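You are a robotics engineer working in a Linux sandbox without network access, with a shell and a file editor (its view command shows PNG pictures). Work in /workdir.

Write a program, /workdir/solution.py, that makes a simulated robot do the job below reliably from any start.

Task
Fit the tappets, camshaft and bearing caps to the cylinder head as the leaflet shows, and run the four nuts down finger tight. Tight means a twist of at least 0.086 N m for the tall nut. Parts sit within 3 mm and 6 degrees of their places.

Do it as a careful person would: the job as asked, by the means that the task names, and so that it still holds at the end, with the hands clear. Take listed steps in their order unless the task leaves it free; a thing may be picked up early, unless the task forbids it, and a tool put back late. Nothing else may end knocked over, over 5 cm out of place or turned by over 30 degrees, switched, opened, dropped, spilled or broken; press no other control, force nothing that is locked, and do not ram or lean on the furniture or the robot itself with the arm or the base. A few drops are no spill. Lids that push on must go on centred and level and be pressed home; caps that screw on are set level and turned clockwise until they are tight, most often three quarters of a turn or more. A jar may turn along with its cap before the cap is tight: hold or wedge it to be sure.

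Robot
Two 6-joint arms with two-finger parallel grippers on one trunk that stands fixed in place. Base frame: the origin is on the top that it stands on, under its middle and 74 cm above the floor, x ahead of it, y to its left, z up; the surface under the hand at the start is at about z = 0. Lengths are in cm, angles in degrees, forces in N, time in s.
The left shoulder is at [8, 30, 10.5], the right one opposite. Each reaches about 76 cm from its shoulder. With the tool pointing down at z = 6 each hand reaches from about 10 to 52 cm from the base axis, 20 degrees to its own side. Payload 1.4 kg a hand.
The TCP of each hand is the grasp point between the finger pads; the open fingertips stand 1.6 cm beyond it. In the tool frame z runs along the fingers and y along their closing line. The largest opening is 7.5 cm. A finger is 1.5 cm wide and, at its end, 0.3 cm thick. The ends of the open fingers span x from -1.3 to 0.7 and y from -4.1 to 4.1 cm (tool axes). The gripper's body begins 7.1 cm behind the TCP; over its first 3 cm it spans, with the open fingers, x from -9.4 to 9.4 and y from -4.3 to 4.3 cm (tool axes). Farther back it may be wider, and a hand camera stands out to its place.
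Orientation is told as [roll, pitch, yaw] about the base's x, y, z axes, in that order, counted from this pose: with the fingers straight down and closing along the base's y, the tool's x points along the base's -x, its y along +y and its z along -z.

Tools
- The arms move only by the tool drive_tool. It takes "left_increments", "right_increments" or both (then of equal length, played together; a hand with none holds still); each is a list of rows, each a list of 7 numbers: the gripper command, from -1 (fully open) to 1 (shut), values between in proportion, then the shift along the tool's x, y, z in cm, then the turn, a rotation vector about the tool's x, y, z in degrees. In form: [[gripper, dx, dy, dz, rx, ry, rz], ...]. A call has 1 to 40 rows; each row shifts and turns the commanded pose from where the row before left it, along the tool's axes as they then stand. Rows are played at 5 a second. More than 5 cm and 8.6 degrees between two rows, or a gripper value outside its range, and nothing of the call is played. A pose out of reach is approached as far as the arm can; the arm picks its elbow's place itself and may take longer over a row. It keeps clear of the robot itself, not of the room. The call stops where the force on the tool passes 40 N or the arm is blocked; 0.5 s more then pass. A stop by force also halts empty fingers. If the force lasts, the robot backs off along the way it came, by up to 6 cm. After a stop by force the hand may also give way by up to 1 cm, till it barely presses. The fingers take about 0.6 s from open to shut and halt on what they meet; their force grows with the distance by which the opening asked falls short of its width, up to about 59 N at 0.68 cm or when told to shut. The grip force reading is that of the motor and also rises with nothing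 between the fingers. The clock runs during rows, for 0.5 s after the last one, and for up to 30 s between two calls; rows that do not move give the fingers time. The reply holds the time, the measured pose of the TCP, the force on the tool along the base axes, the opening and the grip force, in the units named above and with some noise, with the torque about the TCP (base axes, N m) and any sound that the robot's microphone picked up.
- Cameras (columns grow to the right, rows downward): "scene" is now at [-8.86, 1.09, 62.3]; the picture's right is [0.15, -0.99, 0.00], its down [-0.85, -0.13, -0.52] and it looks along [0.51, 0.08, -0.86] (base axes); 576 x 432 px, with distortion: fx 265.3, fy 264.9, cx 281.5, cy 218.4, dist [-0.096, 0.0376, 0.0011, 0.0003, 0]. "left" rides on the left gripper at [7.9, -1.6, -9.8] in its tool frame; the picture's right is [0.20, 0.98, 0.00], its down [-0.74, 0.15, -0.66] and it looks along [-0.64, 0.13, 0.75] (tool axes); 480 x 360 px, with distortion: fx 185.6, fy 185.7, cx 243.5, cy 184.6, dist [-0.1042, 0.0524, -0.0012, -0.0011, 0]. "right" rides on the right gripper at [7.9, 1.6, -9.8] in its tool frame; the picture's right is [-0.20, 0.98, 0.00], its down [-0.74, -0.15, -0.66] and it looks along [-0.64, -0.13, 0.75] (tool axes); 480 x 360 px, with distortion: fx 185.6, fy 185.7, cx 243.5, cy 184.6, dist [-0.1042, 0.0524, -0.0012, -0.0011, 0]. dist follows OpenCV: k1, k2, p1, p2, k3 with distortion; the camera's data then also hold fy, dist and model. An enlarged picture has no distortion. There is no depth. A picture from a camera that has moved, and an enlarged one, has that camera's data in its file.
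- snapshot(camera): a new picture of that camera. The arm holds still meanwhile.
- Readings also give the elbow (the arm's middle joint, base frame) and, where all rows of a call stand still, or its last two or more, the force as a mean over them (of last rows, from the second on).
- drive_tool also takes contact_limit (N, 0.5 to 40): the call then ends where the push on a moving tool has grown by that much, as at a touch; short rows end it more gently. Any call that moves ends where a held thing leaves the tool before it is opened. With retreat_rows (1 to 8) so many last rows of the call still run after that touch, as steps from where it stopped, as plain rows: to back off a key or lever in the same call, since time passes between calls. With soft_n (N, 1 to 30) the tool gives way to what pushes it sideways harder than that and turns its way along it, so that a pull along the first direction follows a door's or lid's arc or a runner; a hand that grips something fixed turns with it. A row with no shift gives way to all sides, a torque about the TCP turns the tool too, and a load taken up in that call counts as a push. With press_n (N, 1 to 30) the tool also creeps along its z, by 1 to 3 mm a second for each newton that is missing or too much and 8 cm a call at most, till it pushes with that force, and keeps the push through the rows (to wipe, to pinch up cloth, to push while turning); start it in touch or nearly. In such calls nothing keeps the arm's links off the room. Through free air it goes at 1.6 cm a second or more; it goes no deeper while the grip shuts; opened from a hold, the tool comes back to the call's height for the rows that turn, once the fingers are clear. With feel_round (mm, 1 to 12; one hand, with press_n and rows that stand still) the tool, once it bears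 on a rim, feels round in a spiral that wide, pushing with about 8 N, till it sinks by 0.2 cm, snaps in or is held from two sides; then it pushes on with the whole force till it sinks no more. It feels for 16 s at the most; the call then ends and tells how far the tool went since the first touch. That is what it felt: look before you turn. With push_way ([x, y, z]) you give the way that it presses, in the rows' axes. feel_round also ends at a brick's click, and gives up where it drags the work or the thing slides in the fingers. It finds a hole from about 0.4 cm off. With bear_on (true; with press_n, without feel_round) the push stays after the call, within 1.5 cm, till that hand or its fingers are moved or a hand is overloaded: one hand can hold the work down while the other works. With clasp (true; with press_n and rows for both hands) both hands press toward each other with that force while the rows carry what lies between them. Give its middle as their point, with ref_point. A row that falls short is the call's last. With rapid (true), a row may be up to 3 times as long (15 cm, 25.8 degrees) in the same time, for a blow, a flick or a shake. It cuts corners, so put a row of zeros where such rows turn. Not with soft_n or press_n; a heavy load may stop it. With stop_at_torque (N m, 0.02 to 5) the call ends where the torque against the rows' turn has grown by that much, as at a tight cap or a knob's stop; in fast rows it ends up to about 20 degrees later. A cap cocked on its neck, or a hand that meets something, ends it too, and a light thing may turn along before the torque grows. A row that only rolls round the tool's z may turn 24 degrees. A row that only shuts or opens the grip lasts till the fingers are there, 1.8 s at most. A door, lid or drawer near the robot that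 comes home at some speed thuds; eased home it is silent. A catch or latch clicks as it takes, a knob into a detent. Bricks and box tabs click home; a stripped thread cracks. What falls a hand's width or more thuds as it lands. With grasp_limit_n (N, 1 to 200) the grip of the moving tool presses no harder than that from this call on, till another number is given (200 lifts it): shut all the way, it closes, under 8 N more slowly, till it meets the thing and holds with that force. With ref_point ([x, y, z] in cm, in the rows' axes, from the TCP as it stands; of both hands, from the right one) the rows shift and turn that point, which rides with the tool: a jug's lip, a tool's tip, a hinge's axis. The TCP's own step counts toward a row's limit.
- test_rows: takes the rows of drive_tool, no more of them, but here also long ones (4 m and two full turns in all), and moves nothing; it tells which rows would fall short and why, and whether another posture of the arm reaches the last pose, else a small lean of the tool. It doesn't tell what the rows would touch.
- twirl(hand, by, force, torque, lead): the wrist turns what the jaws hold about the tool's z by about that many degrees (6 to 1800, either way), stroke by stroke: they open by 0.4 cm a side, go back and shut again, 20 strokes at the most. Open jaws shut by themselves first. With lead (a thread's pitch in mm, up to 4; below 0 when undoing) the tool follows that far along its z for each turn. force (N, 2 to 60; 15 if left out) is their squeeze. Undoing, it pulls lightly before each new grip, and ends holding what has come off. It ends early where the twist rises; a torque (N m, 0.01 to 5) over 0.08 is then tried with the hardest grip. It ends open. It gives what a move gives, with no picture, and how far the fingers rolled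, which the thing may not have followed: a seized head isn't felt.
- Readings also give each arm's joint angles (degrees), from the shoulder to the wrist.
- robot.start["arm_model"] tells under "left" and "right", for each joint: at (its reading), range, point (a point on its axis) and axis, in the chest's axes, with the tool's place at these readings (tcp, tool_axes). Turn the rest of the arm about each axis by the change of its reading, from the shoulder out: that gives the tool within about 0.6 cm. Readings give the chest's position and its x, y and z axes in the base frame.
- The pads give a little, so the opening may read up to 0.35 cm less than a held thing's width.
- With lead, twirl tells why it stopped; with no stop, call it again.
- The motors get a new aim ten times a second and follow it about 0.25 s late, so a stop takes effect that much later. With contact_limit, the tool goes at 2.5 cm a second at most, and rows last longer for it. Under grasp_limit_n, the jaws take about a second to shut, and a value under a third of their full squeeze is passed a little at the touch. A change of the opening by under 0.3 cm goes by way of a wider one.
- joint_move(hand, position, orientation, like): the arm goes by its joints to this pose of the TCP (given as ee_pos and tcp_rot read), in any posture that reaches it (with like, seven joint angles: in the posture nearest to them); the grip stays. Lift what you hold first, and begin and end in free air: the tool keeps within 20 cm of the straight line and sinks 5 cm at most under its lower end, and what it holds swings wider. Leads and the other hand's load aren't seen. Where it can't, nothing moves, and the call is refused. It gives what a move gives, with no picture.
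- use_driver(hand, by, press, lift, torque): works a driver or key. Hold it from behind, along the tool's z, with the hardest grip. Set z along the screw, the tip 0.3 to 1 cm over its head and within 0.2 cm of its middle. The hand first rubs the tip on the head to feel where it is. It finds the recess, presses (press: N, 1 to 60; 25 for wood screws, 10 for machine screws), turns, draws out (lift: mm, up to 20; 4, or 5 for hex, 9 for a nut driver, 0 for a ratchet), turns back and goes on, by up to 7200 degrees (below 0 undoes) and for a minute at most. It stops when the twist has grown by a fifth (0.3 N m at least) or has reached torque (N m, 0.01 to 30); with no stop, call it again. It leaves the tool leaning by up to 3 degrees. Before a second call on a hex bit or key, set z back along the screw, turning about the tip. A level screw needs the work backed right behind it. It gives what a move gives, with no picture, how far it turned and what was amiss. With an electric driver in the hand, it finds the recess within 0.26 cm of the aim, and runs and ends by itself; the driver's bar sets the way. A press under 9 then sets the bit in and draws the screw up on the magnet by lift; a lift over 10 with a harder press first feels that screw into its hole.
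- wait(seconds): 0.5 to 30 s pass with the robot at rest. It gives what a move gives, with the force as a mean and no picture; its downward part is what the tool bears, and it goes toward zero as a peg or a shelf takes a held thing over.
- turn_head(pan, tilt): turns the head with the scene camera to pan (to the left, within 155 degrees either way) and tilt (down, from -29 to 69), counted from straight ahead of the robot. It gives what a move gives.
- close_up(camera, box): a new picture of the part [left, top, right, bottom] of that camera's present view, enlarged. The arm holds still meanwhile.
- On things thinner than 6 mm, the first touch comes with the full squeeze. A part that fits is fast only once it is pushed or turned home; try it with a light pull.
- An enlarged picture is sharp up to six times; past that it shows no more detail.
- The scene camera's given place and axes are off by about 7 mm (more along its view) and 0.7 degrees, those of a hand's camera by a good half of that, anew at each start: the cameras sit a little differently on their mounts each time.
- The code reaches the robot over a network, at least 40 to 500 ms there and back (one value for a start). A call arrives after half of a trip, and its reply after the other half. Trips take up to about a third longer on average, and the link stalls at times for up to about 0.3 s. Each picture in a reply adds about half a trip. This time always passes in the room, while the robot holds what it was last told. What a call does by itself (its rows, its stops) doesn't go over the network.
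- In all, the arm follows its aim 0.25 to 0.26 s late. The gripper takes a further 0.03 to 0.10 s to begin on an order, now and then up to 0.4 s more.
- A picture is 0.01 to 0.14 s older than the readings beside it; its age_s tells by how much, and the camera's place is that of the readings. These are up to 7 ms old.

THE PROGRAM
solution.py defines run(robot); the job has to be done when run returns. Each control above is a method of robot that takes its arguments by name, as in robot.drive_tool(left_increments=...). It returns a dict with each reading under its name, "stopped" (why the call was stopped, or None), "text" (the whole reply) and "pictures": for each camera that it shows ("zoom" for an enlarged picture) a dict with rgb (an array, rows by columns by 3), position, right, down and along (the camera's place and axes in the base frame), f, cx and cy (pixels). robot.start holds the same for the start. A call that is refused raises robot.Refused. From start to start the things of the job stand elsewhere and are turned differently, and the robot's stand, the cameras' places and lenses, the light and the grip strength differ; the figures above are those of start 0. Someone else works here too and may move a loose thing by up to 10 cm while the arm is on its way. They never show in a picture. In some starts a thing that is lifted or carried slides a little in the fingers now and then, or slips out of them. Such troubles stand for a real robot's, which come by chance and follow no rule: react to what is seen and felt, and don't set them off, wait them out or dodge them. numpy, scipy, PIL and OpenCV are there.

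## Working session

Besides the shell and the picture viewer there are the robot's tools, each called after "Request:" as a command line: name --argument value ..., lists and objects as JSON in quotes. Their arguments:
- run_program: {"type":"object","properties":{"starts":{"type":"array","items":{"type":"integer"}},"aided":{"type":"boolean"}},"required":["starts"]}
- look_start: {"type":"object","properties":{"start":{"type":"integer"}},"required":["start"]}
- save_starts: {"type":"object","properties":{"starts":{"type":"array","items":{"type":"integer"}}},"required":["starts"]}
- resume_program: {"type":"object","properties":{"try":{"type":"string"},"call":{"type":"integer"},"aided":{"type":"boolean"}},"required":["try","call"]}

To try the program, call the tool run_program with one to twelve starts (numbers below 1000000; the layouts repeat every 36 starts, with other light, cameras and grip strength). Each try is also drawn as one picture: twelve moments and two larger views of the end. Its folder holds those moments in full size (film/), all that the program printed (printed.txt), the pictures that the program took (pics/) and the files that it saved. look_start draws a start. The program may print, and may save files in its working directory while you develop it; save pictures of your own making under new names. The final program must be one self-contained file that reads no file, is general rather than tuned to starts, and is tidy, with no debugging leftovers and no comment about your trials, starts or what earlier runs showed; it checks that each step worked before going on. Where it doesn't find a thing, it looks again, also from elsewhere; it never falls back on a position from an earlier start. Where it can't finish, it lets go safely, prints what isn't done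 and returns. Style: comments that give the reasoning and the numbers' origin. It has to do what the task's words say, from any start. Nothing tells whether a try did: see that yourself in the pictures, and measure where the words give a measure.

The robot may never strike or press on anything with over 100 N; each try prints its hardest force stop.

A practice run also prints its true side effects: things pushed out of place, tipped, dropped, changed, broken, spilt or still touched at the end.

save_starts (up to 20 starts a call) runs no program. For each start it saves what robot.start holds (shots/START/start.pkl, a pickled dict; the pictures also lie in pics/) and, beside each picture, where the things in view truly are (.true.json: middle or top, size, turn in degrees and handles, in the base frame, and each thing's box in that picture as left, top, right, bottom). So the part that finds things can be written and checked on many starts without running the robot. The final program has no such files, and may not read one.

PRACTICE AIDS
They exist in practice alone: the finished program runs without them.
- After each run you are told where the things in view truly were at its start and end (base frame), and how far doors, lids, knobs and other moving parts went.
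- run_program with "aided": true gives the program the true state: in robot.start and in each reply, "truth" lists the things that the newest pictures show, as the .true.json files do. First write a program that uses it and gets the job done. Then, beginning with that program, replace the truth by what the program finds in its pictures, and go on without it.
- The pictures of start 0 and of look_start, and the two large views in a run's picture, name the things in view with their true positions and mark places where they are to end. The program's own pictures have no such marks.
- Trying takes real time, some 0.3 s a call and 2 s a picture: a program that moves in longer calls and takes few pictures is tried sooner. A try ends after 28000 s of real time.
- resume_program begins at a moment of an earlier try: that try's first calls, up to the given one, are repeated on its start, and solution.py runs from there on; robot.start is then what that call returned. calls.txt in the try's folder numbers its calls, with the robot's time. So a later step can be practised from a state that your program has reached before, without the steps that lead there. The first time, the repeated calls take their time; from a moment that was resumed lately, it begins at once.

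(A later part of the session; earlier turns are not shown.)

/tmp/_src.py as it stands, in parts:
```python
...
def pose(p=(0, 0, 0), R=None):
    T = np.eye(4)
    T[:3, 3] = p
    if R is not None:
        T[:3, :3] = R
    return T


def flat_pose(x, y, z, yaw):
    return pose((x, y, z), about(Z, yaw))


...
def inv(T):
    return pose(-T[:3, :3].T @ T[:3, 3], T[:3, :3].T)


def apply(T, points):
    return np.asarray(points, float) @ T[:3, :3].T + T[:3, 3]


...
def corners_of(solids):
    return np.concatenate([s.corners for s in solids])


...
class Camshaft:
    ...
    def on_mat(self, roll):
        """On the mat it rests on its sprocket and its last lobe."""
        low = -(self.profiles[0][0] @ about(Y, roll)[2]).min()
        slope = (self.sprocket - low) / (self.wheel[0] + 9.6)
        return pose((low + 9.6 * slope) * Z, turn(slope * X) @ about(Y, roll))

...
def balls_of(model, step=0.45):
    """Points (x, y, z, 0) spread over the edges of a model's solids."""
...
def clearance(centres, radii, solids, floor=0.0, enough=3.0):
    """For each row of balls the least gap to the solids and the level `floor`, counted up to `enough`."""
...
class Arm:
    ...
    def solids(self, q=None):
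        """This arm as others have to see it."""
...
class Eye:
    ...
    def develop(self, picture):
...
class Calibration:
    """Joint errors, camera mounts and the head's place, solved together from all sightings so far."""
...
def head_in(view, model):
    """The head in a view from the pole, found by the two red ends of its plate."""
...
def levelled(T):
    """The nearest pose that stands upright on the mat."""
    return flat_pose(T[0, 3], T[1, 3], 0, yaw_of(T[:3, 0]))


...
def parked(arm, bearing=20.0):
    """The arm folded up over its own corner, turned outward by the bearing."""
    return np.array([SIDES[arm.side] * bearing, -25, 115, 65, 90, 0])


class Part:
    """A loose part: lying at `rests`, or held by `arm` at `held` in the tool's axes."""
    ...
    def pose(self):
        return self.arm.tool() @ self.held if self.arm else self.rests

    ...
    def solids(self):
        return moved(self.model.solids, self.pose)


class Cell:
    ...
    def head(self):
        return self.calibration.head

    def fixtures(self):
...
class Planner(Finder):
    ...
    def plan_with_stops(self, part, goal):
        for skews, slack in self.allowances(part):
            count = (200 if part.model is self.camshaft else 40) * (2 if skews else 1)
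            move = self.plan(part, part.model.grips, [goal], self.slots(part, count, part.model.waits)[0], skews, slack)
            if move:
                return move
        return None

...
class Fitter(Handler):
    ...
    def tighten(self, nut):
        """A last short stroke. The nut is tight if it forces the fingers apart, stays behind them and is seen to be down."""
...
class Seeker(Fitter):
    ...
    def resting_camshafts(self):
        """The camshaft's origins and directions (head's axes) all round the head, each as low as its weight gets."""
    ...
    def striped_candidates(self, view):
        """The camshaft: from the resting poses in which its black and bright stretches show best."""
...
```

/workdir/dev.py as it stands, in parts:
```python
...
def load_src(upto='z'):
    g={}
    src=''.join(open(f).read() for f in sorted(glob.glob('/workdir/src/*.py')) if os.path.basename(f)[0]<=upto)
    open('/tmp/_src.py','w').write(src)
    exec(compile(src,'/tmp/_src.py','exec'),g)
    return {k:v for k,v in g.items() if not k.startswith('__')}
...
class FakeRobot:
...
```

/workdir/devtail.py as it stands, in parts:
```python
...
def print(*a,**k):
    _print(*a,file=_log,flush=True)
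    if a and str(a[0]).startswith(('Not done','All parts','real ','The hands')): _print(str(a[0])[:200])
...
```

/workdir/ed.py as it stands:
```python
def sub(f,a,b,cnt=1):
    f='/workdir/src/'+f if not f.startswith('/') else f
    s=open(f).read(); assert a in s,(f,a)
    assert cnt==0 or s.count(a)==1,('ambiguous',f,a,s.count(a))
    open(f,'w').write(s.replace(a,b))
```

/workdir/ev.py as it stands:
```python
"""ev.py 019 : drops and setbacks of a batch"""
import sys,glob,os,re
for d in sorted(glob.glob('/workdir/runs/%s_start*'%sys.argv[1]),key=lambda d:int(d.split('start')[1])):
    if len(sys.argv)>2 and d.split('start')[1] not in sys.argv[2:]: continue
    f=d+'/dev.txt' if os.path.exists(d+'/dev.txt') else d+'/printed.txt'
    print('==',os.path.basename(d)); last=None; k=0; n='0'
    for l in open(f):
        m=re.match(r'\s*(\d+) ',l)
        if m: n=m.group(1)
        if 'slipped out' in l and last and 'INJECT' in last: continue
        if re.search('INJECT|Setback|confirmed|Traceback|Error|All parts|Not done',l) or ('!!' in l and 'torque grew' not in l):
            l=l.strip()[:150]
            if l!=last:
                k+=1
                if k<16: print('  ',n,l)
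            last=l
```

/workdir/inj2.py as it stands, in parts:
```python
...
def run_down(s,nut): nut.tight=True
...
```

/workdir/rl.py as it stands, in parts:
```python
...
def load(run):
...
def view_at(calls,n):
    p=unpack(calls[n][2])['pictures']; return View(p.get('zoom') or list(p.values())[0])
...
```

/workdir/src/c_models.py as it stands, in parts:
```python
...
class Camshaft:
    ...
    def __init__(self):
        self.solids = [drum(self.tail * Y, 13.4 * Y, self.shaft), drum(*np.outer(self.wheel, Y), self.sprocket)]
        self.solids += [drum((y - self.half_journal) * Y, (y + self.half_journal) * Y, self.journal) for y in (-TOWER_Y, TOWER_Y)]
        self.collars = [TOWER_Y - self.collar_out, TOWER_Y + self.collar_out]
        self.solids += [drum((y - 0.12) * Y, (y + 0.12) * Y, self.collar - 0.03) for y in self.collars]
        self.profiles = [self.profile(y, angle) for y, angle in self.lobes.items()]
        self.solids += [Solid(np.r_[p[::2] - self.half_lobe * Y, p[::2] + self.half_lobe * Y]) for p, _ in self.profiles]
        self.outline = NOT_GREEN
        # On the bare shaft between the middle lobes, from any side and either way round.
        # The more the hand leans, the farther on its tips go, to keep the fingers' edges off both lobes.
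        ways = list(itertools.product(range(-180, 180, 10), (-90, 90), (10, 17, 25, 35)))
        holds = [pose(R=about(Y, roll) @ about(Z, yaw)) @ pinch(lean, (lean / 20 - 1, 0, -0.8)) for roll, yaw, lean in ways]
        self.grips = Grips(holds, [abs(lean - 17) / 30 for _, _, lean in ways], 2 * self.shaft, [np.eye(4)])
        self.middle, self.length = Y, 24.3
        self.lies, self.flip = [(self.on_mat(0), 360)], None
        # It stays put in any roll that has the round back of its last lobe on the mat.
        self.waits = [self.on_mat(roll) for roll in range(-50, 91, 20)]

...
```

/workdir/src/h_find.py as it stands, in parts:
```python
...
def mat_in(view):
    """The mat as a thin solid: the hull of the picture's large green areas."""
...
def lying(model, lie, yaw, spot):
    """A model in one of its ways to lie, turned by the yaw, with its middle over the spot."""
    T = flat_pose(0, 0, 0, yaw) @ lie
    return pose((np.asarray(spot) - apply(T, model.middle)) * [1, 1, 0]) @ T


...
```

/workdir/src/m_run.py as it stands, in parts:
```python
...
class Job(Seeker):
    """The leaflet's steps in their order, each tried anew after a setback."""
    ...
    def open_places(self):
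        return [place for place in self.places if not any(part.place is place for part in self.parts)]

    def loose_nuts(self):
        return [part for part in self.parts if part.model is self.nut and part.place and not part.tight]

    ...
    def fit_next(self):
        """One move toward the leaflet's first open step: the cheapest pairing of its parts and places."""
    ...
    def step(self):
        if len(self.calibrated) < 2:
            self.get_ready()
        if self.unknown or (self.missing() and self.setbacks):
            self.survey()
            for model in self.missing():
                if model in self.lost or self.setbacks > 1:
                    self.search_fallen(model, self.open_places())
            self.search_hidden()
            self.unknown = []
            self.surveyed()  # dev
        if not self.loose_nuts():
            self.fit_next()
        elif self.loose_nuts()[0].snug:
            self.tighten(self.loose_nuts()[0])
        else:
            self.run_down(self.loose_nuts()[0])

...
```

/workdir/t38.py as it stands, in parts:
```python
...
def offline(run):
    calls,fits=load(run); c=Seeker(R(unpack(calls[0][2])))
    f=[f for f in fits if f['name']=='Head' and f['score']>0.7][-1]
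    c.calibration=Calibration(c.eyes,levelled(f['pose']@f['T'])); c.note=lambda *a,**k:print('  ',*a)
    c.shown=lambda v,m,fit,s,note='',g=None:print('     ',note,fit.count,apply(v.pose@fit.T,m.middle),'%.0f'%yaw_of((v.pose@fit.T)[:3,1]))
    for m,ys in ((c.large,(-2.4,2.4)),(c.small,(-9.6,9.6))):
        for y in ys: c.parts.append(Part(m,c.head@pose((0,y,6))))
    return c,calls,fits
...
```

```bash
cd /workdir && cat dev.py | head -60; cat rl.py | head -70
```

```text
import pickle, json, glob, sys, os, time
import numpy as np
np.set_printoptions(precision=2,suppress=True,linewidth=200)
def load_src(upto='z'):
    g={}
    src=''.join(open(f).read() for f in sorted(glob.glob('/workdir/src/*.py')) if os.path.basename(f)[0]<=upto)
    open('/tmp/_src.py','w').write(src)
    exec(compile(src,'/tmp/_src.py','exec'),g)
    return {k:v for k,v in g.items() if not k.startswith('__')}
def draw(view,model,T,screens=(),scale=2,g=None,img=None,color=None):
    import cv2
    s=g['Sampled'](view,model,T,screens)
    if img is None: img=cv2.resize(view.rgb,None,fx=scale,fy=scale,interpolation=cv2.INTER_CUBIC).clip(0,255).astype(np.uint8)
    if len(s.points)==0: return img
    off,found=g['find_edges'](view,s,2.5)
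    for p,a,o,f in zip(s.pixels,s.along,off,found):
        c=color or ((0,255,255) if f>0.3 and abs(o)<1 else (255,0,255))
        q=(p+0.5)*scale-0.5
        cv2.line(img,tuple(np.rint((q-a*2)*16).astype(int)),tuple(np.rint((q+a*2)*16).astype(int)),c,1,cv2.LINE_AA,4)
    return img
def sheet(out,imgs,cols=2,labels=None):
    from PIL import Image, ImageDraw
    w=max(i.shape[1] for i in imgs); h=max(i.shape[0] for i in imgs)
    W=Image.new('RGB',(w*cols,h*((len(imgs)+cols-1)//cols))); d=ImageDraw.Draw(W)
    for k,i in enumerate(imgs):
        W.paste(Image.fromarray(np.clip(i,0,255).astype(np.uint8)),((k%cols)*w,(k//cols)*h))
        if labels: d.text(((k%cols)*w+3,(k//cols)*h+3),str(labels[k]),fill=(255,255,0))
    W.save(out)
def picture(path):
    from PIL import Image
    d=json.load(open(path.replace('.png','.json'))); d['rgb']=np.array(Image.open(path).convert('RGB')); return d
def run_pics(run):
    """[(call number, camera, picture)]"""
    import re
    calls={}
    for l in open(f'{run}/calls.txt'):
        m=re.match(r'\s*(\d+)',l)
        if m: calls[int(m.group(1))]=l
    out=[]
    for f in sorted(glob.glob(f'{run}/pics/*.png')):
        n=int(os.path.basename(f).split('_')[0]); k=os.path.basename(f)[:-4].split('_')[1]
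        if n==0: continue
        if k=='zoom': k=[c for c in ('left','right','scene') if c in calls.get(n,'')][0]
        out.append((n,k,f))
    return out
class FakeRobot:
    def test_rows(s,**k): return {"text":""}
    def __init__(s,n):
        s.start=pickle.load(open(f'/workdir/shots/{n}/start.pkl','rb'))
"""run logs: rl.py RUN n n n  -> fits at these calls drawn to v/a.png"""
from dev import *
import cv2
G=load_src(); globals().update(G)
def runpath(r): return r if os.path.isdir(r) else glob.glob('/workdir/runs/%s*_start%s'%tuple(r.split(':')))[0]
def unpack(r):
    r=dict(r)
    if r.get('pictures'): r['pictures']={k:dict(p,rgb=cv2.imdecode(p['rgb'],1)) for k,p in r['pictures'].items()}
    return r
def load(run):
    calls,fits=[],[]
    with open(runpath(run)+'/log.pkl','rb') as f:
        while True:
            try: x=pickle.load(f)
            except Exception: break
            if x[0]=='fit': fits.append(dict(x[2],n=x[1]))
            else: calls.append(x)
    return calls,fits
MODELS={'large tappet':Tappet('large tappet',1.45),'small tappet':Tappet('small tappet',1.2),'nut':Nut(),'cap':Cap(),'camshaft':Camshaft(),'Head':Head(),'Leaflet':Leaflet()}
def view_at(calls,n):
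    p=unpack(calls[n][2])['pictures']; return View(p.get('zoom') or list(p.values())[0])
def fit_view(calls,f):
    n=f['n']
    while not calls[n][2].get('pictures'): n-=1
    v=view_at(calls,n); v.pose=f['pose']; m=MODELS[f['name']]
    return v,(plain(m) if f['plain'] else m),[Solid(c,p) for c,p in f['screens']]
def show(items,cols=3,scale=1.2,raw=False):
    imgs,labels=[],[]
    for run,ns in items:
        calls,fits=load(run)
        for n in ns:
            F=[f for f in fits if f['n']==n]
            if F:
                f=max(F,key=lambda f:f['score']); v,m,s=fit_view(calls,f)
                im=draw(v,m,f['T'],s,scale,G) if not raw else cv2.resize(v.rgb,None,fx=scale,fy=scale); labels.append('%s %d %s %.2f'%(run,n,f['name'],f['score']))
            else: im=cv2.resize(view_at(calls,n).rgb,None,fx=scale,fy=scale); labels.append('%s %d'%(run,n))
            imgs.append(cv2.resize(im,(int(480*scale),int(360*scale)),interpolation=cv2.INTER_AREA))
    sheet('/workdir/v/a.png',imgs,cols,labels)
if __name__=='__main__':
    items=[]; raw=False; scale=1.1; cols=3
    for a in sys.argv[1:]:
        if a=='raw': raw=True
        elif a.startswith('x'): scale=float(a[1:])
        elif a.startswith('c'): cols=int(a[1:])
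        elif ':' in a: items.append((a,[]))
        else: items[-1][1].append(int(a))
    show(items,cols,scale,raw)
```

```bash
cd /workdir && cat > t39.py <<'EOF'
"""camshaft dropped anywhere on the mat in any roll: is there a plan?"""
from dev import *
G=load_src(); globals().update(G)
def cell(n,cls=None):
    r=FakeRobot(n); c=Job(r); v=c.eyes['scene'].develop(r.start['pictures']['scene'])
    fit=head_in(v,c.head_model); c.calibration=Calibration(c.eyes,levelled(v.pose@fit.T)); c.mat=mat_in(v)
    M={'large bright tappet':c.large,'small black tappet':c.small,'tall nut':c.nut,'bearing cap':c.cap}
    seen=[]
    for cam in ('scene','left','right'):
      for t in json.load(open(f'shots/{n}/pics/000_{cam}.true.json'))['things']:
        if t['centre'] in seen: continue
        seen.append(t['centre'])
        if t['name']=='leaflet': c.leaflet=flat_pose(*t['centre'][:2],0,t['yaw']+90)
        elif t['name'] in M: c.parts.append(Part(M[t['name']],flat_pose(*t['centre'][:2],0,t['yaw']+90)))
    c.unknown=[]
    for a in c.arms.values(): a.q=parked(a); a.aim=a.q.copy()
    return c
def tappets_in(c):
    c.parts=[p for p in c.parts if p.model not in (c.large,c.small)]
    for m,ys in ((c.large,(-2.4,2.4)),(c.small,(-9.6,9.6))):
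        for y in ys: c.parts.append(Part(m,c.head@pose((0,y,6))))
def moves(c,T):
    p=Part(c.camshaft,T); c.parts.append(p); out=[]
    for k in range(7):
        m=c.plan_with_stops(p,c.head@pose((0,0,10)))
        if not m: out.append('NONE'); break
        out.append('%s%.1f(r%.0f)'%(m.arm.side[0],m.cost,np.degrees(np.arctan2(-m.end[2,0],m.end[2,2])))); p.rests=m.end
        if m.goal is not None: break
    c.parts.remove(p); return out
if __name__=='__main__':
    c=cell(17); tappets_in(c); cam=c.camshaft
    for roll in (172,-172):
        t=time.time(); print(roll,moves(c,lying(cam,cam.on_mat(roll),-53-90,(16.1,-22.9,0))),time.time()-t)
    cam.waits=[cam.on_mat(r) for r in (-50,-30,-10,10,35,60,84,138,160,185)]
    for roll in (172,-172):
        t=time.time(); print(roll,moves(c,lying(cam,cam.on_mat(roll),-53-90,(16.1,-22.9,0))),time.time()-t)
    for r in range(-180,180,10):
        T=cam.on_mat(r); print(r,'%.2f'%apply(T,corners_of(cam.solids))[:,2].min(),'%.2f'%apply(T,cam.weight_at)[2],end=' | ')
EOF
python3 t39.py
```

```text
172 ['NONE'] 8.430408716201782
-172 ['NONE'] 8.530903100967407
172 ['r14.8(r138)', 'r9.7(r60)', 'r4.6(r-0)'] 2.2311465740203857
-172 ['l17.2(r160)', 'l12.4(r84)', 'r7.5(r-0)'] 4.213453054428101
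-180 -0.02 2.07 | -170 -0.03 2.07 | -160 -0.03 2.12 | -150 -0.01 2.20 | -140 -0.02 2.27 | -130 -0.02 2.32 | -120 -0.01 2.35 | -110 -0.02 2.36 | -100 -0.02 2.35 | -90 -0.01 2.32 | -80 -0.02 2.27 | -70 -0.03 2.20 | -60 -0.03 2.12 | -50 -0.03 2.07 | -40 -0.03 2.07 | -30 -0.01 2.07 | -20 -0.03 2.07 | -10 -0.02 2.07 | 0 -0.03 2.07 | 10 -0.03 2.07 | 20 -0.02 2.07 | 30 -0.03 2.07 | 40 -0.01 2.07 | 50 -0.03 2.07 | 60 -0.03 2.07 | 70 -0.03 2.07 | 80 -0.03 2.07 | 90 -0.09 2.07 | 100 -0.14 2.07 | 110 -0.17 2.07 | 120 -0.16 2.07 | 130 -0.08 2.07 | 140 -0.03 2.07 | 150 -0.03 2.07 | 160 -0.01 2.07 | 170 -0.03 2.07 | 
```

```bash
cd /workdir && python3 - <<'EOF'
from ed import sub
sub('c_models.py','''        # It stays put in any roll that has the round back of its last lobe on the mat.
        self.waits = [self.on_mat(roll) for roll in range(-50, 91, 20)]''','''        # It stays put in any roll that has the round back of its last lobe on the mat, and the next one's nose off it.
        self.waits = [self.on_mat(roll) for roll in (*range(-50, 85, 22), 140, 160, 180)]''')
sub('m_run.py','''            self.surveyed()  # dev
        if not self.loose_nuts():''','''            self.surveyed()  # dev
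        elif not self.loose_nuts():''')
EOF
cat > t40.py <<'EOF'
from t39 import *
rng=np.random.default_rng(int(sys.argv[1]))
for n in map(int,sys.argv[2:]):
    c=cell(n); tappets_in(c); cam=c.camshaft; k=0
    while k<6:
        roll=rng.choice([rng.uniform(-55,84),rng.uniform(136,195),195,-55]); spot=apply(c.head,(rng.uniform(-25,22),rng.uniform(-25,25),0)); yaw=rng.uniform(0,360)
        T=lying(cam,cam.on_mat(roll),yaw,spot)
        if clearance(apply(T,balls_of(cam,1.0)[:,:3])[None],0.0,c.fixtures()+[s for p in c.parts for s in p.solids()]+[s for a in c.arms.values() for s in a.solids()],-9)[0]<0: continue
        k+=1; t=time.time(); print(n,spot[:2].round(),'in head',apply(inv(c.head),spot)[:2].round(),'yaw %.0f roll %.0f'%(yaw,roll),moves(c,T),'%.0fs'%(time.time()-t),flush=True)
EOF
(OMP_NUM_THREADS=1 python3 t40.py 1 17 0 2 5 > /tmp/o1 &  OMP_NUM_THREADS=1 python3 t40.py 2 3 7 11 13 > /tmp/o2; wait); cat /tmp/o1 /tmp/o2
```

```text
17 [ 49. -33.] in head [  1. -24.] yaw 271 roll 60 ['r6.0(r-0)'] 1s
17 [ 26. -26.] in head [-11.  -2.] yaw 48 roll 155 ['r13.4(r82)', 'r5.9(r-0)'] 2s
17 [ 15. -32.] in head [-23.   1.] yaw 165 roll -55 ['r10.0(r-6)', 'r4.2(r-0)'] 5s
17 [ 10. -17.] in head [-16.  15.] yaw 69 roll 195 ['r15.7(r140)', 'r9.5(r82)', 'r5.8(r-0)'] 3s
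17 [27.  1.] in head [ 9. 17.] yaw 101 roll -55 ['l6.1(r-0)'] 1s
17 [ 24. -32.] in head [-17.  -5.] yaw 2 roll -3 ['r4.6(r-0)'] 1s
0 [20. -3.] in head [-10.  -9.] yaw 208 roll 153 ['r11.6(r82)', 'l5.9(r-0)'] 2s
0 [9. 5.] in head [-21.  -1.] yaw 77 roll -55 ['r7.8(r-0)'] 1s
0 [19. 19.] in head [-11.  13.] yaw 189 roll 166 ['r11.7(r60)', 'l4.9(r-0)'] 3s
0 [ 30. -12.] in head [ -1. -18.] yaw 258 roll -55 ['r8.2(r-28)', 'r4.3(r-0)'] 2s
0 [  7. -13.] in head [-24. -19.] yaw 130 roll -55 ['r9.5(r-6)', 'r4.6(r-0)'] 3s
0 [  7. -15.] in head [-24. -21.] yaw 78 roll 145 ['l9.9(r82)', 'l5.5(r-0)'] 2s
2 [21. 13.] in head [-9. 19.] yaw 151 roll -37 ['l8.3(r-6)', 'l4.0(r-0)'] 3s
2 [ 34. -29.] in head [  4. -23.] yaw 291 roll 195 ['r13.7(r140)', 'r9.5(r60)', 'r4.4(r-0)'] 5s
2 [43. 11.] in head [13. 17.] yaw 64 roll -55 ['l7.5(r-6)', 'l3.9(r-0)'] 3s
2 [ 45. -28.] in head [ 14. -22.] yaw 298 roll 14 ['r4.0(r-0)'] 1s
2 [ 17. -25.] in head [-13. -20.] yaw 172 roll 159 ['r14.4(r160)', 'r10.3(r82)', 'l5.3(r-0)'] 5s
2 [ 39. -19.] in head [  8. -14.] yaw 116 roll 152 ['r13.0(r82)', 'l7.7(r-0)'] 3s
5 [12.  6.] in head [-19.  11.] yaw 200 roll -55 ['l9.0(r-28)', 'r4.5(r-0)'] 2s
5 [39. 18.] in head [ 9. 23.] yaw 275 roll 193 ['l14.0(r140)', 'r10.0(r60)', 'r4.6(r-0)'] 4s
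5 [ 13. -14.] in head [-17.  -9.] yaw 192 roll 182 ['l14.0(r140)', 'r10.0(r82)', 'r5.5(r-0)'] 3s
5 [ 14. -26.] in head [-17. -21.] yaw 27 roll -5 ['l10.2(r-28)', 'l4.0(r-0)'] 4s
5 [17.  6.] in head [-14.  11.] yaw 174 roll 166 ['r10.7(r60)', 'l4.3(r-0)'] 2s
5 [42. 17.] in head [11. 23.] yaw 81 roll 195 ['l13.3(r140)', 'l9.2(r60)', 'l4.2(r-0)'] 3s
3 [11. -9.] in head [-21.   5.] yaw 262 roll 154 ['r11.3(r60)', 'r4.6(r-0)'] 2s
3 [ 20. -39.] in head [-11. -25.] yaw 298 roll 195 ['r14.3(r140)', 'l10.1(r82)', 'l5.8(r-0)'] 3s
3 [ 31. -39.] in head [ -0. -25.] yaw 53 roll -55 ['r9.2(r-6)', 'r5.2(r-0)'] 2s
3 [37.  9.] in head [ 6. 23.] yaw 55 roll 195 ['l12.1(r82)', 'l5.4(r-0)'] 1s
3 [19. -2.] in head [-12.  12.] yaw 21 roll 195 ['l13.8(r-50)', 'l6.3(r-0)'] 2s
3 [ 51. -33.] in head [ 19. -20.] yaw 155 roll 195 ['r13.0(r82)', 'l5.6(r-0)'] 2s
7 [ 30. -26.] in head [ -2. -21.] yaw 112 roll 7 ['l8.7(r-6)', 'l3.9(r-0)'] 3s
7 [ 24. -18.] in head [ -8. -13.] yaw 20 roll 73 ['l9.3(r60)', 'l4.3(r-0)'] 2s
7 [24. 15.] in head [-8. 20.] yaw 118 roll 195 ['l13.7(r140)', 'l9.3(r82)', 'l5.5(r-0)'] 4s
7 [11. 14.] in head [-20.  19.] yaw 148 roll -55 ['l8.9(r-6)', 'l3.9(r-0)'] 2s
7 [18. 16.] in head [-13.  21.] yaw 144 roll 77 ['l7.0(r-0)'] 1s
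7 [15. 12.] in head [-16.  16.] yaw 134 roll 35 ['l4.9(r-0)'] 1s
11 [ 3. 10.] in head [-23.  10.] yaw 277 roll 192 ['l14.5(r140)', 'l10.0(r38)', 'l3.9(r-0)'] 5s
11 [46. 21.] in head [20. 22.] yaw 335 roll -55 ['l5.8(r-0)'] 1s
11 [41. 18.] in head [15. 18.] yaw 325 roll 159 ['r12.4(r82)', 'r5.5(r-0)'] 3s
11 [ 12. -18.] in head [-14. -17.] yaw 227 roll 161 ['r14.4(r140)', 'l10.2(r60)', 'l4.2(r-0)'] 5s
11 [13. 10.] in head [-14.  10.] yaw 355 roll -47 ['r6.2(r-0)'] 2s
11 [ 15. -25.] in head [-11. -24.] yaw 34 roll -27 ['l6.2(r-0)'] 2s
13 [10. -9.] in head [-21. -13.] yaw 193 roll -16 ['l8.7(r-28)', 'r4.7(r-0)'] 3s
13 [ 31. -17.] in head [ -0. -21.] yaw 245 roll 146 ['r10.2(r82)', 'r5.4(r-0)'] 2s
13 [12. -7.] in head [-19. -11.] yaw 276 roll 143 ['r10.3(r82)', 'r5.7(r-0)'] 2s
13 [9. 4.] in head [-22.   0.] yaw 168 roll 188 ['r13.9(r140)', 'l9.5(r60)', 'l4.3(r-0)'] 5s
13 [12. 25.] in head [-19.  21.] yaw 155 roll -55 ['r10.3(r16)', 'r4.5(r-0)'] 2s
13 [40. 25.] in head [ 9. 21.] yaw 42 roll -55 ['l8.0(r-28)', 'l4.1(r-0)'] 2s
```

```bash
cd /workdir && python3 - <<'EOF'
from ed import sub
sub('m_run.py','''        elif not self.loose_nuts():
            self.fit_next()
        elif self.loose_nuts()[0].snug:
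            self.tighten(self.loose_nuts()[0])
        else:
            self.run_down(self.loose_nuts()[0])
''','''        nut = next(iter(self.loose_nuts()), None)
        if nut and nut.snug:
            self.tighten(nut)
        elif nut:
            self.run_down(nut)
        elif self.open_places():
            self.fit_next()
''')
EOF
python3 ev.py 021 0; sed -n '1,400p' runs/021_start0/dev.txt | awk '$1>=96 && $1<=135 || /INJECT/' | cut -c1-170 | head -90
```

```text
== 021_start0
   88 INJECT drop camshaft at [ 31.35   6.88  20.96] row 5.0 of 8.0
   225 Setback: a camshaft is not to be found.
   623 623 t980 confirmed [ 25.36  10.73  10.38] 57.67 []
   629 Setback: a camshaft is not where it should be.
   653 653 t1042 confirmed [ 33.16   6.66   8.14] 23.80 [('camshaf', [32.9, 6.9, 8.3], -20.0, 23)]
   665 INJECT drop camshaft at [ 31.54   4.55  16.11] row 10.2 of 10.4
   694 694 t1111 confirmed [ 30.95   6.26   9.91] 8.13 [('camshaf', [31.0, 6.7, 10.0], -90.0, 8)]
   696 Setback: the camshaft does not sit in its place.
   722 INJECT drop camshaft at [ 31.53   5.55  17.24] row 0.8 of 1.1
   751 751 t1203 confirmed [ 30.98   6.10   9.94] 5.80 [('camshaf', [31.0, 6.6, 10.0], -90.0, 5)]
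   753 Setback: the camshaft does not sit in its place.
   780 INJECT drop camshaft at [ 31.59   5.79  15.56] row 0.4 of 0.8
   809 809 t1294 confirmed [ 30.97   6.17   9.95] 1.48 [('camshaf', [31.0, 6.6, 10.0], -90.0, 2)]
   INJECT drop camshaft at [ 31.35   6.88  20.96] row 5.0 of 8.0
     100 scene sees camshaft  0.24 392 
     102 scene sees large tappet rank 0 merit 0.31 covered 0.37 0.35 123 
     102 scene sees small tappet rank 0 merit 0.30 covered 0.29 0.35 142 
     102 scene sees cap rank 0 merit 0.73 covered 1.00 0.76 186 
     102 scene sees nut rank 0 merit 0.22 covered 0.24 0.28 94 
     103 scene sees large tappet rank 0 merit 0.36 covered 0.43 0.40 125 
     103 scene sees small tappet rank 0 merit 0.39 covered 0.36 0.44 144 
     103 scene sees cap rank 0 merit 0.84 covered 1.00 0.88 186 
     103 scene sees nut rank 0 merit 0.22 covered 0.32 0.26 94 
     104 scene sees large tappet rank 0 merit 0.67 covered 1.00 0.71 126 
     104 scene sees small tappet rank 0 merit 0.36 covered 0.87 0.39 144 
     105 scene sees large tappet rank 0 merit 0.65 covered 1.00 0.69 124 
     105 scene sees small tappet rank 0 merit 0.41 covered 0.88 0.44 142 
     106 scene sees small tappet rank 0 merit 0.82 covered 1.00 0.86 142 
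     107 scene sees nut rank 0 merit 0.87 covered 1.00 0.94 94 
     108 scene sees small tappet rank 0 merit 0.83 covered 1.00 0.87 144 
     109 scene sees nut rank 0 merit 0.87 covered 1.00 0.94 94 
     110 scene sees nut rank 0 merit 0.90 covered 1.00 0.98 94 
     111 scene sees nut rank 0 merit 0.87 covered 1.00 0.95 94 
     112 scene sees camshaft fallen rank merit 0.48 overlap 1.00 0.49 372 
     112 scene sees camshaft fallen rank merit 0.51 overlap 1.00 0.52 429 
     112 scene sees camshaft fallen rank merit 0.48 overlap 1.00 0.50 319 
     112 scene sees camshaft fallen rank merit 0.49 overlap 1.00 0.50 334 
     112 scene sees camshaft fallen rank merit 0.47 overlap 1.00 0.48 362 
     112 scene sees camshaft fallen rank merit 0.48 overlap 1.00 0.49 391 
     112 scene sees camshaft fallen rank merit 0.46 overlap 1.00 0.48 274 
     112 scene sees camshaft fallen rank merit 0.47 overlap 1.00 0.48 370 
     112 scene sees camshaft fallen rank merit 0.47 overlap 1.00 0.48 422 
     112 scene sees camshaft fallen rank merit 0.47 overlap 1.00 0.48 409 
     112 scene sees camshaft fallen rank merit 0.47 overlap 1.00 0.48 384 
     112 scene sees camshaft fallen rank merit 0.48 overlap 1.00 0.49 379 
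     116 left sees Head  0.72 276 [-0.06 -0.02 -0.06] [-0.01  0.15 -0.21]
     117 left sees camshaft confirm 0.45 0.32 237 [-1.69 -0.13 -0.92] [ 1.76 -2.73 -0.99]
     117 left sees camshaft confirm 0.47 0.39 332 [-5.71  2.75 -1.19] [-80.37 126.45   8.11]
     117 left sees camshaft confirm 0.50 0.46 334 [-7.48 -2.61  0.77] [ 133.58  106.75   22.75]
     117 left sees camshaft confirm 0.52 0.48 264 [-4.74 -0.61  0.54] [  3.50 -99.67 -13.41]
     117 left sees camshaft confirm 0.47 0.42 345 [-4.23  5.30 -1.30] [-15.28  -4.87 -42.17]
     117 left sees camshaft confirm 0.51 0.40 310 [-3.28  5.62 -1.29] [161.27 -56.33  -5.37]
     117 left sees camshaft confirm 0.47 0.40 359 [-8.43  4.59 -0.36] [ 62.39 -55.52 118.30]
     117 left sees camshaft confirm 0.45 0.43 224 [-3.25  3.95  0.87] [  81.05   -2.03 -134.35]
     117 left sees camshaft confirm 0.46 0.32 293 [-2.02  2.55 -0.19] [-156.74   -7.85   69.15]
     117 left sees camshaft confirm 0.47 0.44 291 [-3.39 -1.71  1.93] [  64.01 -129.95   48.66]
     117 left sees camshaft confirm 0.44 0.40 276 [-2.16 -0.51  3.14] [ 17.66 -95.59  45.78]
     117 left sees camshaft confirm 0.55 0.50 224 [-7.53  4.38 -2.03] [ 147.47   70.59   50.26]
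     123 right sees Head  0.73 193 [ 0.05  0.06 -0.10] [ 0.26  0.21  0.18]
     124 right sees camshaft confirm 0.44 0.41 251 [-0.97 -0.01 -1.62] [  2.82 -33.75  -0.51]
     124 right sees camshaft confirm 0.47 0.48 285 [-4.17  3.31  0.25] [-24.11  25.67  54.23]
     124 right sees camshaft confirm 0.49 0.47 362 [-5.12 -1.93  2.03] [101.09  65.46 -51.49]
     124 right sees camshaft confirm 0.49 0.49 249 [-6.17 -0.72 -0.22] [  -2.46 -139.49  -14.37]
     124 right sees camshaft confirm 0.48 0.44 247 [-5.62  5.55 -1.86] [ 17.83  72.31 -43.43]
     124 right sees camshaft confirm 0.46 0.42 243 [-1.90  5.93  1.45] [ -1.81  11.77 142.88]
     124 right sees camshaft confirm 0.49 0.44 192 [-8.25  5.13  0.72] [-84.37  18.28  97.48]
     124 right sees camshaft confirm 0.48 0.40 283 [-1.68  4.50  2.88] [ 168.25   30.15    0.76]
     124 right sees camshaft confirm 0.46 0.40 233 [-1.68  2.70  0.32] [  13.03   19.45 -178.17]
     124 right sees camshaft confirm 0.47 0.48 314 [-3.10 -1.27  2.76] [-31.26  27.32  51.86]
     124 right sees camshaft confirm 0.44 0.46 268 [-2.53 -0.08  2.04] [  32.50 -118.24   47.27]
     124 right sees camshaft confirm 0.47 0.51 212 [-8.10  4.48 -1.23] [136.35  47.56 -33.37]
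```

```bash
cd /workdir && python3 rl.py raw x1.5 c2 021:0 112 117 124 653
```

```text
(no output)
```

View /workdir/v/a.png

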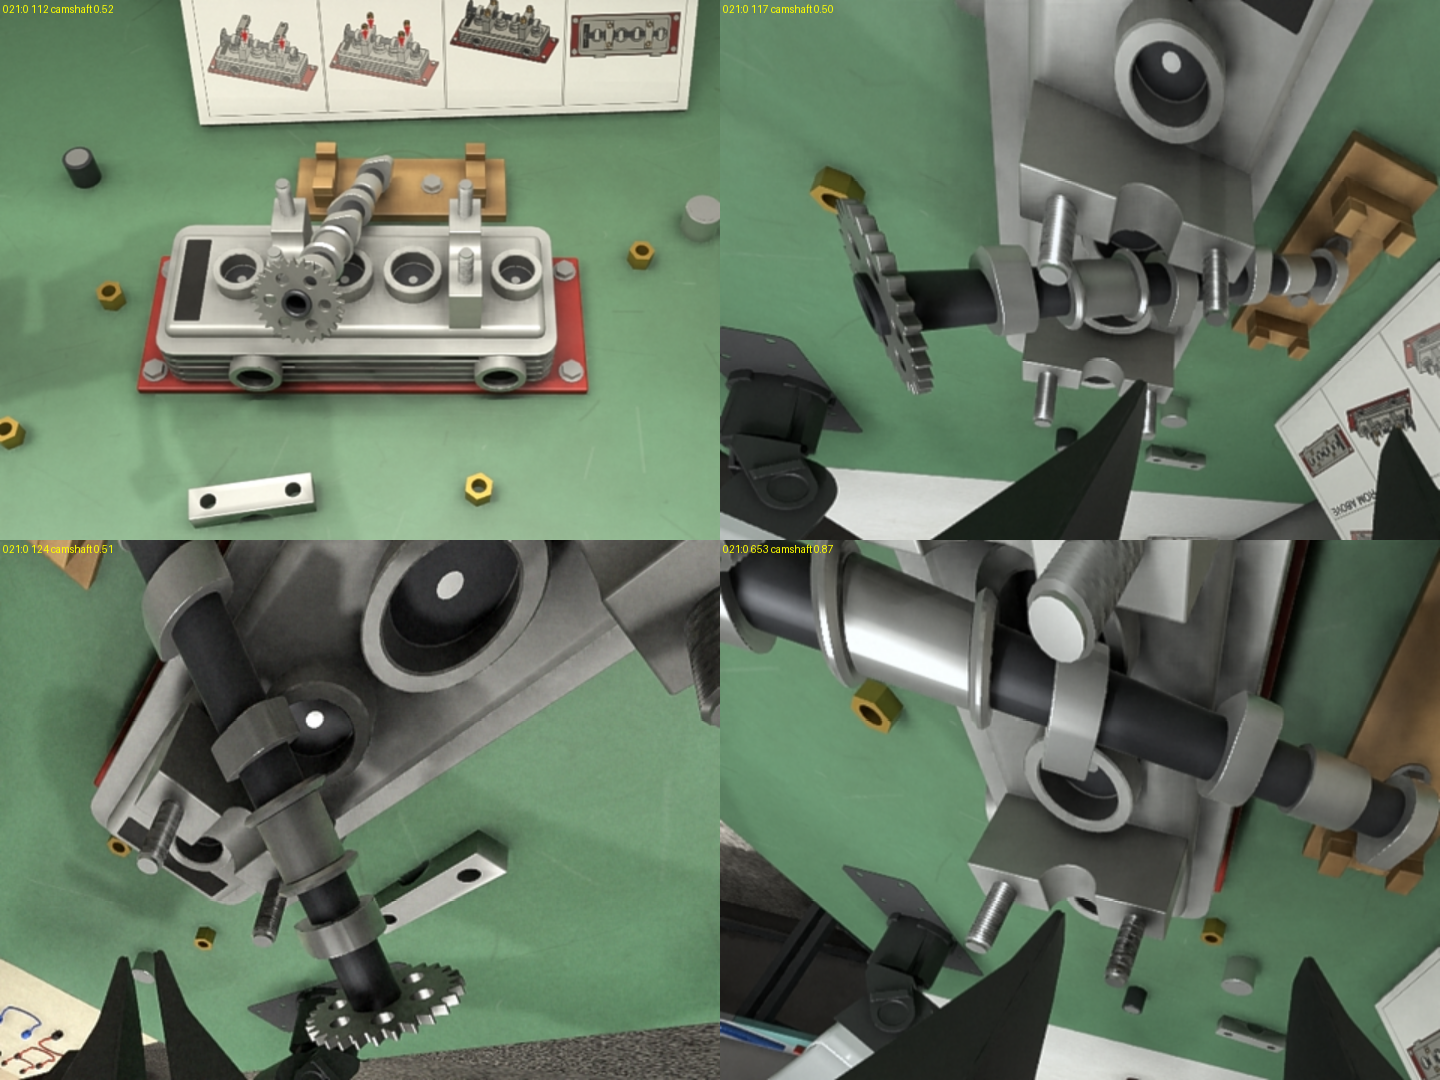

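```bash
cd /workdir && cat src/f_eyes.py | sed -n 1,75p; cat > t41.py <<'EOF'
from t38 import *
imgs=[]
c,calls,fits=offline('021:0'); c.parts=[]
c.shown=lambda *a,**k:None
for n in (112,117,124,653):
    v=view_at(calls,n); f=[f for f in fits if f['n']>=n][0]; v.pose=f['pose']; v.fingers=[]
    t=time.time(); m,_,g=c.striped_candidates(v)
    print(n,calls[n][0],'%.1fs'%(time.time()-t),'%.2f'%m,len(g),g and apply(g[0],Y),[(t['centre'],t['yaw'],t['tilt']) for t in calls[n][2]['truth'] if t['name']=='camshaft'])
o,w=c.resting_camshafts()
T=inv(c.head)@[f for f in fits if f['n']==653 and f['score']>0.8][0]['pose']@[f for f in fits if f['n']==653 and f['score']>0.8][0]['T']
print(T[:3,3],T[:3,1])
d=np.linalg.norm(o-T[:3,3],axis=1)+10*np.linalg.norm(w-T[:3,1],axis=1); i=np.argsort(d)[:4]; print(o[i],w[i])
EOF
python3 t41.py
```

```text
# ---------------------------------------------------------------- cameras and calibration

class Eye:
    """A camera, on an arm or (without one) on the pole. Its views carry `pose`, where it truly was."""

    def __init__(self, robot, name, arm=None):
        self.robot, self.name, self.arm = robot, name, arm
        picture = robot.start["pictures"][name]
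        self.size = np.array(picture["rgb"].shape[1::-1], float)
        self.f, self.c = picture["f"], np.array([picture["cx"], picture["cy"]])
        self.bulge = picture["dist"][:2]
        self.error = np.eye(4)  # the pole camera's true place in its told axes
        self.read = View(picture).read

    def where(self):
        return self.arm.tool() @ self.arm.mount if self.arm else self.read @ self.error

    def develop(self, picture):
        view = View(picture)
        self.read, view.eye = view.read, self
        if self.arm:
            self.arm.note_pose(view.read @ inv(self.arm.told_mount))
            view.q = self.arm.q + self.arm.play
            view.fingers = moved(Fingers(self.arm.opening).screens, inv(self.arm.mount))
        else:
            view.fingers = []
        view.pose = self.where()
        return view

    def snapshot(self):
        return self.develop(self.robot.snapshot(camera=self.name)["pictures"][self.name])

    def pixels(self, points, camera=None):
        """Where points show in the plain picture, and which of them lie in it."""
        q = apply(inv(self.where() if camera is None else camera), points)
        xy = q[..., :2] / np.maximum(q[..., 2:], 1e-3)
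        r2 = np.minimum((xy ** 2).sum(-1, keepdims=True), 1.5)
        pixels = self.c + self.f * xy * (1 + self.bulge[0] * r2 + self.bulge[1] * r2 ** 2)
        return pixels, (q[..., 2] > 2) & ((pixels > 0) & (pixels < self.size)).all(-1)

    def zoom(self, points, margin=0.0, widest=1.0):
        """A close-up of the points with `margin` cm round them, at most that share of the picture wide."""
        points = np.atleast_2d(points)
        pixels, shown = self.pixels(points)
        if not shown.any():
            raise Trouble(f"the {self.name} camera does not face what it should look at")
        low, high = pixels[shown].min(0), pixels[shown].max(0)
        pad = 2 * margin * self.f / np.linalg.norm(points[shown].mean(0) - self.where()[:3, 3])
        size = self.size * np.clip(((high - low + pad) / self.size).max(), 1 / 6, widest)
        corner = np.clip((low + high - size) / 2, 0, self.size - size)
        frame = [int(round(v)) for v in (*corner, *(corner + size))]
        return self.develop(self.robot.close_up(camera=self.name, box=frame)["pictures"]["zoom"])


def loosened(info, T, shift, degrees):
    """What is known of a model at T in a camera's axes, if that camera is itself unsure by so much."""
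    A = adjoint(inv(T))
    return np.linalg.inv(np.linalg.inv(info + 1e-3 * np.eye(6)) + A @ np.linalg.inv(prior_of(shift, degrees)) @ A.T)


class Calibration:
    """Joint errors, camera mounts and the head's place, solved together from all sightings so far."""

    # How far each unknown may be off at first: joint offsets (degrees; the wrist has the large ones), their give
    # (degrees for a cm of the hand's lever), the arm's place (cm), and a camera's place (cm) and turn (degrees).
    ARM = np.r_[0.5, 0.4, 0.5, 2.5, 2.5, 3.0, 0.004, 0.004, 0.008, 0.015, [0.2] * 3, [0.35] * 6]
    GIVE = np.array([0.013, 0.013, 0.013, 0.045])
    POLE = np.r_[0.6, 0.6, 1.0, [0.6] * 3]

    def __init__(self, eyes, head):
        self.eyes, self.first_head, self.head = eyes, head, head
        self.spans = {"left": slice(0, 19), "right": slice(19, 38), "scene": slice(38, 44)}
        self.scale = np.r_[self.ARM, self.ARM, self.POLE, 3.0, 3.0, 5.0]
112 close_up 7.4s 0.52 11 [26.75  9.61 11.42] [([33.8, 7.8, 8.4], -9.0, 42)]
117 close_up 6.8s 0.52 6 [34.63  7.34  7.62] [([33.8, 7.8, 8.4], -9.0, 42)]
124 close_up 6.4s 0.85 1 [35.71  7.43  7.14] [([33.8, 7.8, 8.4], -9.0, 42)]
653 close_up 6.4s 0.85 1 [33.16  6.66  8.14] [([32.9, 6.9, 8.3], -20.0, 23)]
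[3.15 1.12 7.86] [-0.9   0.32  0.28]
[[3.25 1.3  7.99]
 [3.25 1.3  7.99]
 [3.25 1.95 8.11]
 [3.9  1.3  7.67]] [[-0.92  0.35  0.2 ]
 [-0.93  0.3   0.2 ]
 [-0.91  0.3   0.29]
 [-0.92  0.3   0.24]]
```

```bash
cd /workdir && cat > /tmp/cf.py <<'EOF'
import glob,re,sys
for f in sorted(glob.glob('/workdir/runs/01[89]*/dev.txt')+glob.glob('/workdir/runs/02*/dev.txt')):
    L=open(f).read().split('\n')
    for i,l in enumerate(L):
        if ' confirmed ' in l:
            n=l.split()[0]; c=[]
            for k in L[max(0,i-14):i]:
                m=re.match(r'\s*(\d+) \w+ sees (.*) confirm ([\d.-]+) ([\d.]+) (\d+)',k)
                if m and m[1]==n: c.append((min(float(m[4]),float(m[3])+.1),float(m[3]),float(m[4]),int(m[5]),m[2]))
            if c and (len(sys.argv)<2 or max(c)[4]==sys.argv[1]): print(f.split('/')[3],n,max(c)[1:],'FALSE' if l.endswith('[]') else '')
EOF
python3 /tmp/cf.py camshaft; python3 ev.py 021 14
```

```text
021_start0 623 (0.49, 0.75, 117, 'camshaft') FALSE
021_start0 653 (0.84, 0.87, 311, 'camshaft') 
021_start0 694 (0.88, 0.85, 276, 'camshaft') 
021_start0 751 (0.88, 0.84, 254, 'camshaft') 
021_start0 809 (0.87, 0.86, 276, 'camshaft') 
021_start13 192 (0.71, 0.91, 306, 'camshaft') 
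021_start13 265 (0.9, 0.9, 296, 'camshaft') 
021_start14 139 (0.85, 0.87, 248, 'camshaft') 
021_start14 306 (0.86, 0.87, 277, 'camshaft') 
021_start14 370 (0.85, 0.9, 279, 'camshaft') 
021_start14 577 (0.88, 0.9, 307, 'camshaft') 
021_start17 184 (0.86, 0.84, 384, 'camshaft') 
021_start17 232 (0.87, 0.85, 359, 'camshaft') 
021_start17 281 (0.86, 0.86, 377, 'camshaft') 
021_start17 332 (0.87, 0.87, 325, 'camshaft') 
021_start17 383 (0.86, 0.86, 376, 'camshaft') 
021_start17 437 (0.87, 0.88, 389, 'camshaft') 
021_start2 119 (0.88, 0.93, 285, 'camshaft') 
021_start2 179 (0.88, 0.76, 242, 'camshaft') 
021_start2 223 (0.89, 0.82, 360, 'camshaft') 
021_start7 121 (0.87, 0.9, 266, 'camshaft') 
021_start7 178 (0.87, 0.88, 305, 'camshaft') 
021_start7 236 (0.88, 0.89, 260, 'camshaft') 
021_start7 294 (0.89, 0.82, 196, 'camshaft') 
== 021_start14
   109 INJECT drop camshaft at [ 21.10 -14.36  15.00] row 7.4 of 7.5
   139 139 t144 confirmed [ 21.03 -13.63   9.90] 71.65 [('camshaf', [21.0, -13.3, 10.0], -90.0, 72)]
   141 Setback: the camshaft does not sit in its place.
   177 177 t234 confirmed [ 34.62 -22.79  -0.16] 87.11 []
   275 INJECT drop camshaft at [ 22.75 -15.24  27.03] row 6.3 of 12.0
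   306 306 t438 confirmed [ 21.15 -10.93  10.52] 65.40 [('camshaf', [21.0, -10.6, 10.5], -90.0, 65)]
   339 INJECT drop camshaft at [ 20.83 -15.17  16.64] row 9.3 of 9.8
   370 370 t517 confirmed [ 21.15 -13.57   9.93] 8.44 [('camshaf', [21.0, -13.3, 10.0], -90.0, 9)]
   372 Setback: the camshaft does not sit in its place.
   417 417 !! ["left hand out of reach, approached as far as the arm can: row 11 (row 11: the arm would meet the robot's body; short by 2.4 cm and 3.0 degree
   417 Setback: the left arm was stopped on its way.
   419 419 !! ["left hand out of reach, approached as far as the arm can: row 3 (row 3: the arm would meet the robot's body; short by 1.3 cm and 2.0 degrees)
   420 420 !! ["left hand out of reach, approached as far as the arm can: row 1 (row 1: the arm would meet the robot's body; short by 1.4 cm and 2.0 degrees)
   522 522 t846 confirmed [19.42 -3.49 10.65] 88.50 []
   546 INJECT drop camshaft at [ 22.02 -13.90  15.95] row 2.0 of 3.7
```

```bash
cd /workdir && python3 /tmp/cf.py | grep -v camshaft | awk '{print}' | head -70; awk '$1>=141 && $1<=264' runs/021_start14/dev.txt | grep -v "rank [012]" | cut -c1-150 | awk 'NR%3==0' | head -50
```

```text
021_start14 177 (0.56, 0.75, 30, 'large tappet') FALSE
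021_start14 522 (0.57, 0.67, 75, 'small tappet') FALSE
141 t144 TROUBLE at ['step', 'search_fallen', 'check_seat'] [('left', array([ 25.33, -14.24,  13.70])), ('right', array([ 26.11, -36.88,  15.97]))] 
     161 scene sees large tappet fallen rank merit 0.60 overlap 0.63 0.65 106 
     161 scene sees large tappet fallen rank merit 0.21 overlap 0.25 0.54 114 
     162 scene sees large tappet fallen rank merit 0.27 overlap 0.32 0.55 109 
     162 scene sees large tappet fallen rank merit 0.14 overlap 0.13 0.66 118 
     162 scene sees large tappet fallen rank merit 0.16 overlap 0.18 0.59 68 
     163 scene sees large tappet fallen rank merit 0.42 overlap 0.45 0.60 92 
     163 scene sees large tappet fallen rank merit 0.45 overlap 0.42 0.71 68 
     164 scene sees large tappet fallen rank merit 0.54 overlap 0.64 0.57 126 
     164 scene sees large tappet fallen rank merit 0.40 overlap 1.00 0.43 108 
     165 scene sees large tappet fallen rank merit 0.00 overlap 0.00 0.29 121 
     165 scene sees large tappet fallen rank merit 0.39 overlap 1.00 0.42 106 
     165 scene sees large tappet fallen rank merit 0.55 overlap 0.83 0.58 124 
     170 right sees large tappet confirm 0.39 0.57 50 [ 2.85 -2.09  3.79] [ -54.01 -106.50 -121.77]
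     177 right sees large tappet confirm 0.56 0.75 30 [ 3.92 -1.23  2.23] [ 1.61  1.14  0.01]
177 t234 confirmed [ 34.62 -22.79  -0.16] 87.11 []
     182 scene sees small tappet fallen rank merit 0.00 overlap 0.00 0.00 0 
     182 scene sees small tappet fallen rank merit 0.00 overlap 0.00 0.62 144 
     183 scene sees small tappet fallen rank merit 0.27 overlap 0.33 0.53 144 
     183 scene sees small tappet fallen rank merit 0.00 overlap 0.00 0.67 68 
     183 scene sees small tappet fallen rank merit 0.17 overlap 0.17 0.68 68 
     184 scene sees small tappet fallen rank merit 0.39 overlap 0.42 0.60 96 
     184 scene sees small tappet fallen rank merit 0.29 overlap 0.35 0.54 108 
     185 scene sees small tappet fallen rank merit 0.24 overlap 0.29 0.53 144 
     185 scene sees small tappet fallen rank merit 0.50 overlap 1.00 0.53 144 
     186 scene sees small tappet fallen rank merit 0.43 overlap 0.67 0.45 144 
     186 scene sees small tappet fallen rank merit 0.49 overlap 0.83 0.52 108 
     186 scene sees small tappet fallen rank merit 0.00 overlap 0.00 0.68 142 
     197 left sees Head  0.00 0 [-0.00 -0.00 -0.00] [-0.00  0.00 -0.00]
     209 left sees small tappet confirm 0.35 0.30 140 [ 0.88  0.60  0.07] [ 5.09 -0.91  0.01]
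     219 left sees Head  0.00 0 [ 0.00 -0.00  0.00] [ 0.00 -0.00 -0.00]
     220 left sees small tappet confirm 0.47 0.27 106 [-0.58 -0.82  2.78] [178.10  22.00  -4.13]
     241 left sees Head  0.76 269 [-0.17 -0.11  0.14] [-0.01  0.33  0.10]
264 t384 survey: missing [] head [ 21.16 -14.66] -0.21 cpu 173.71 
```

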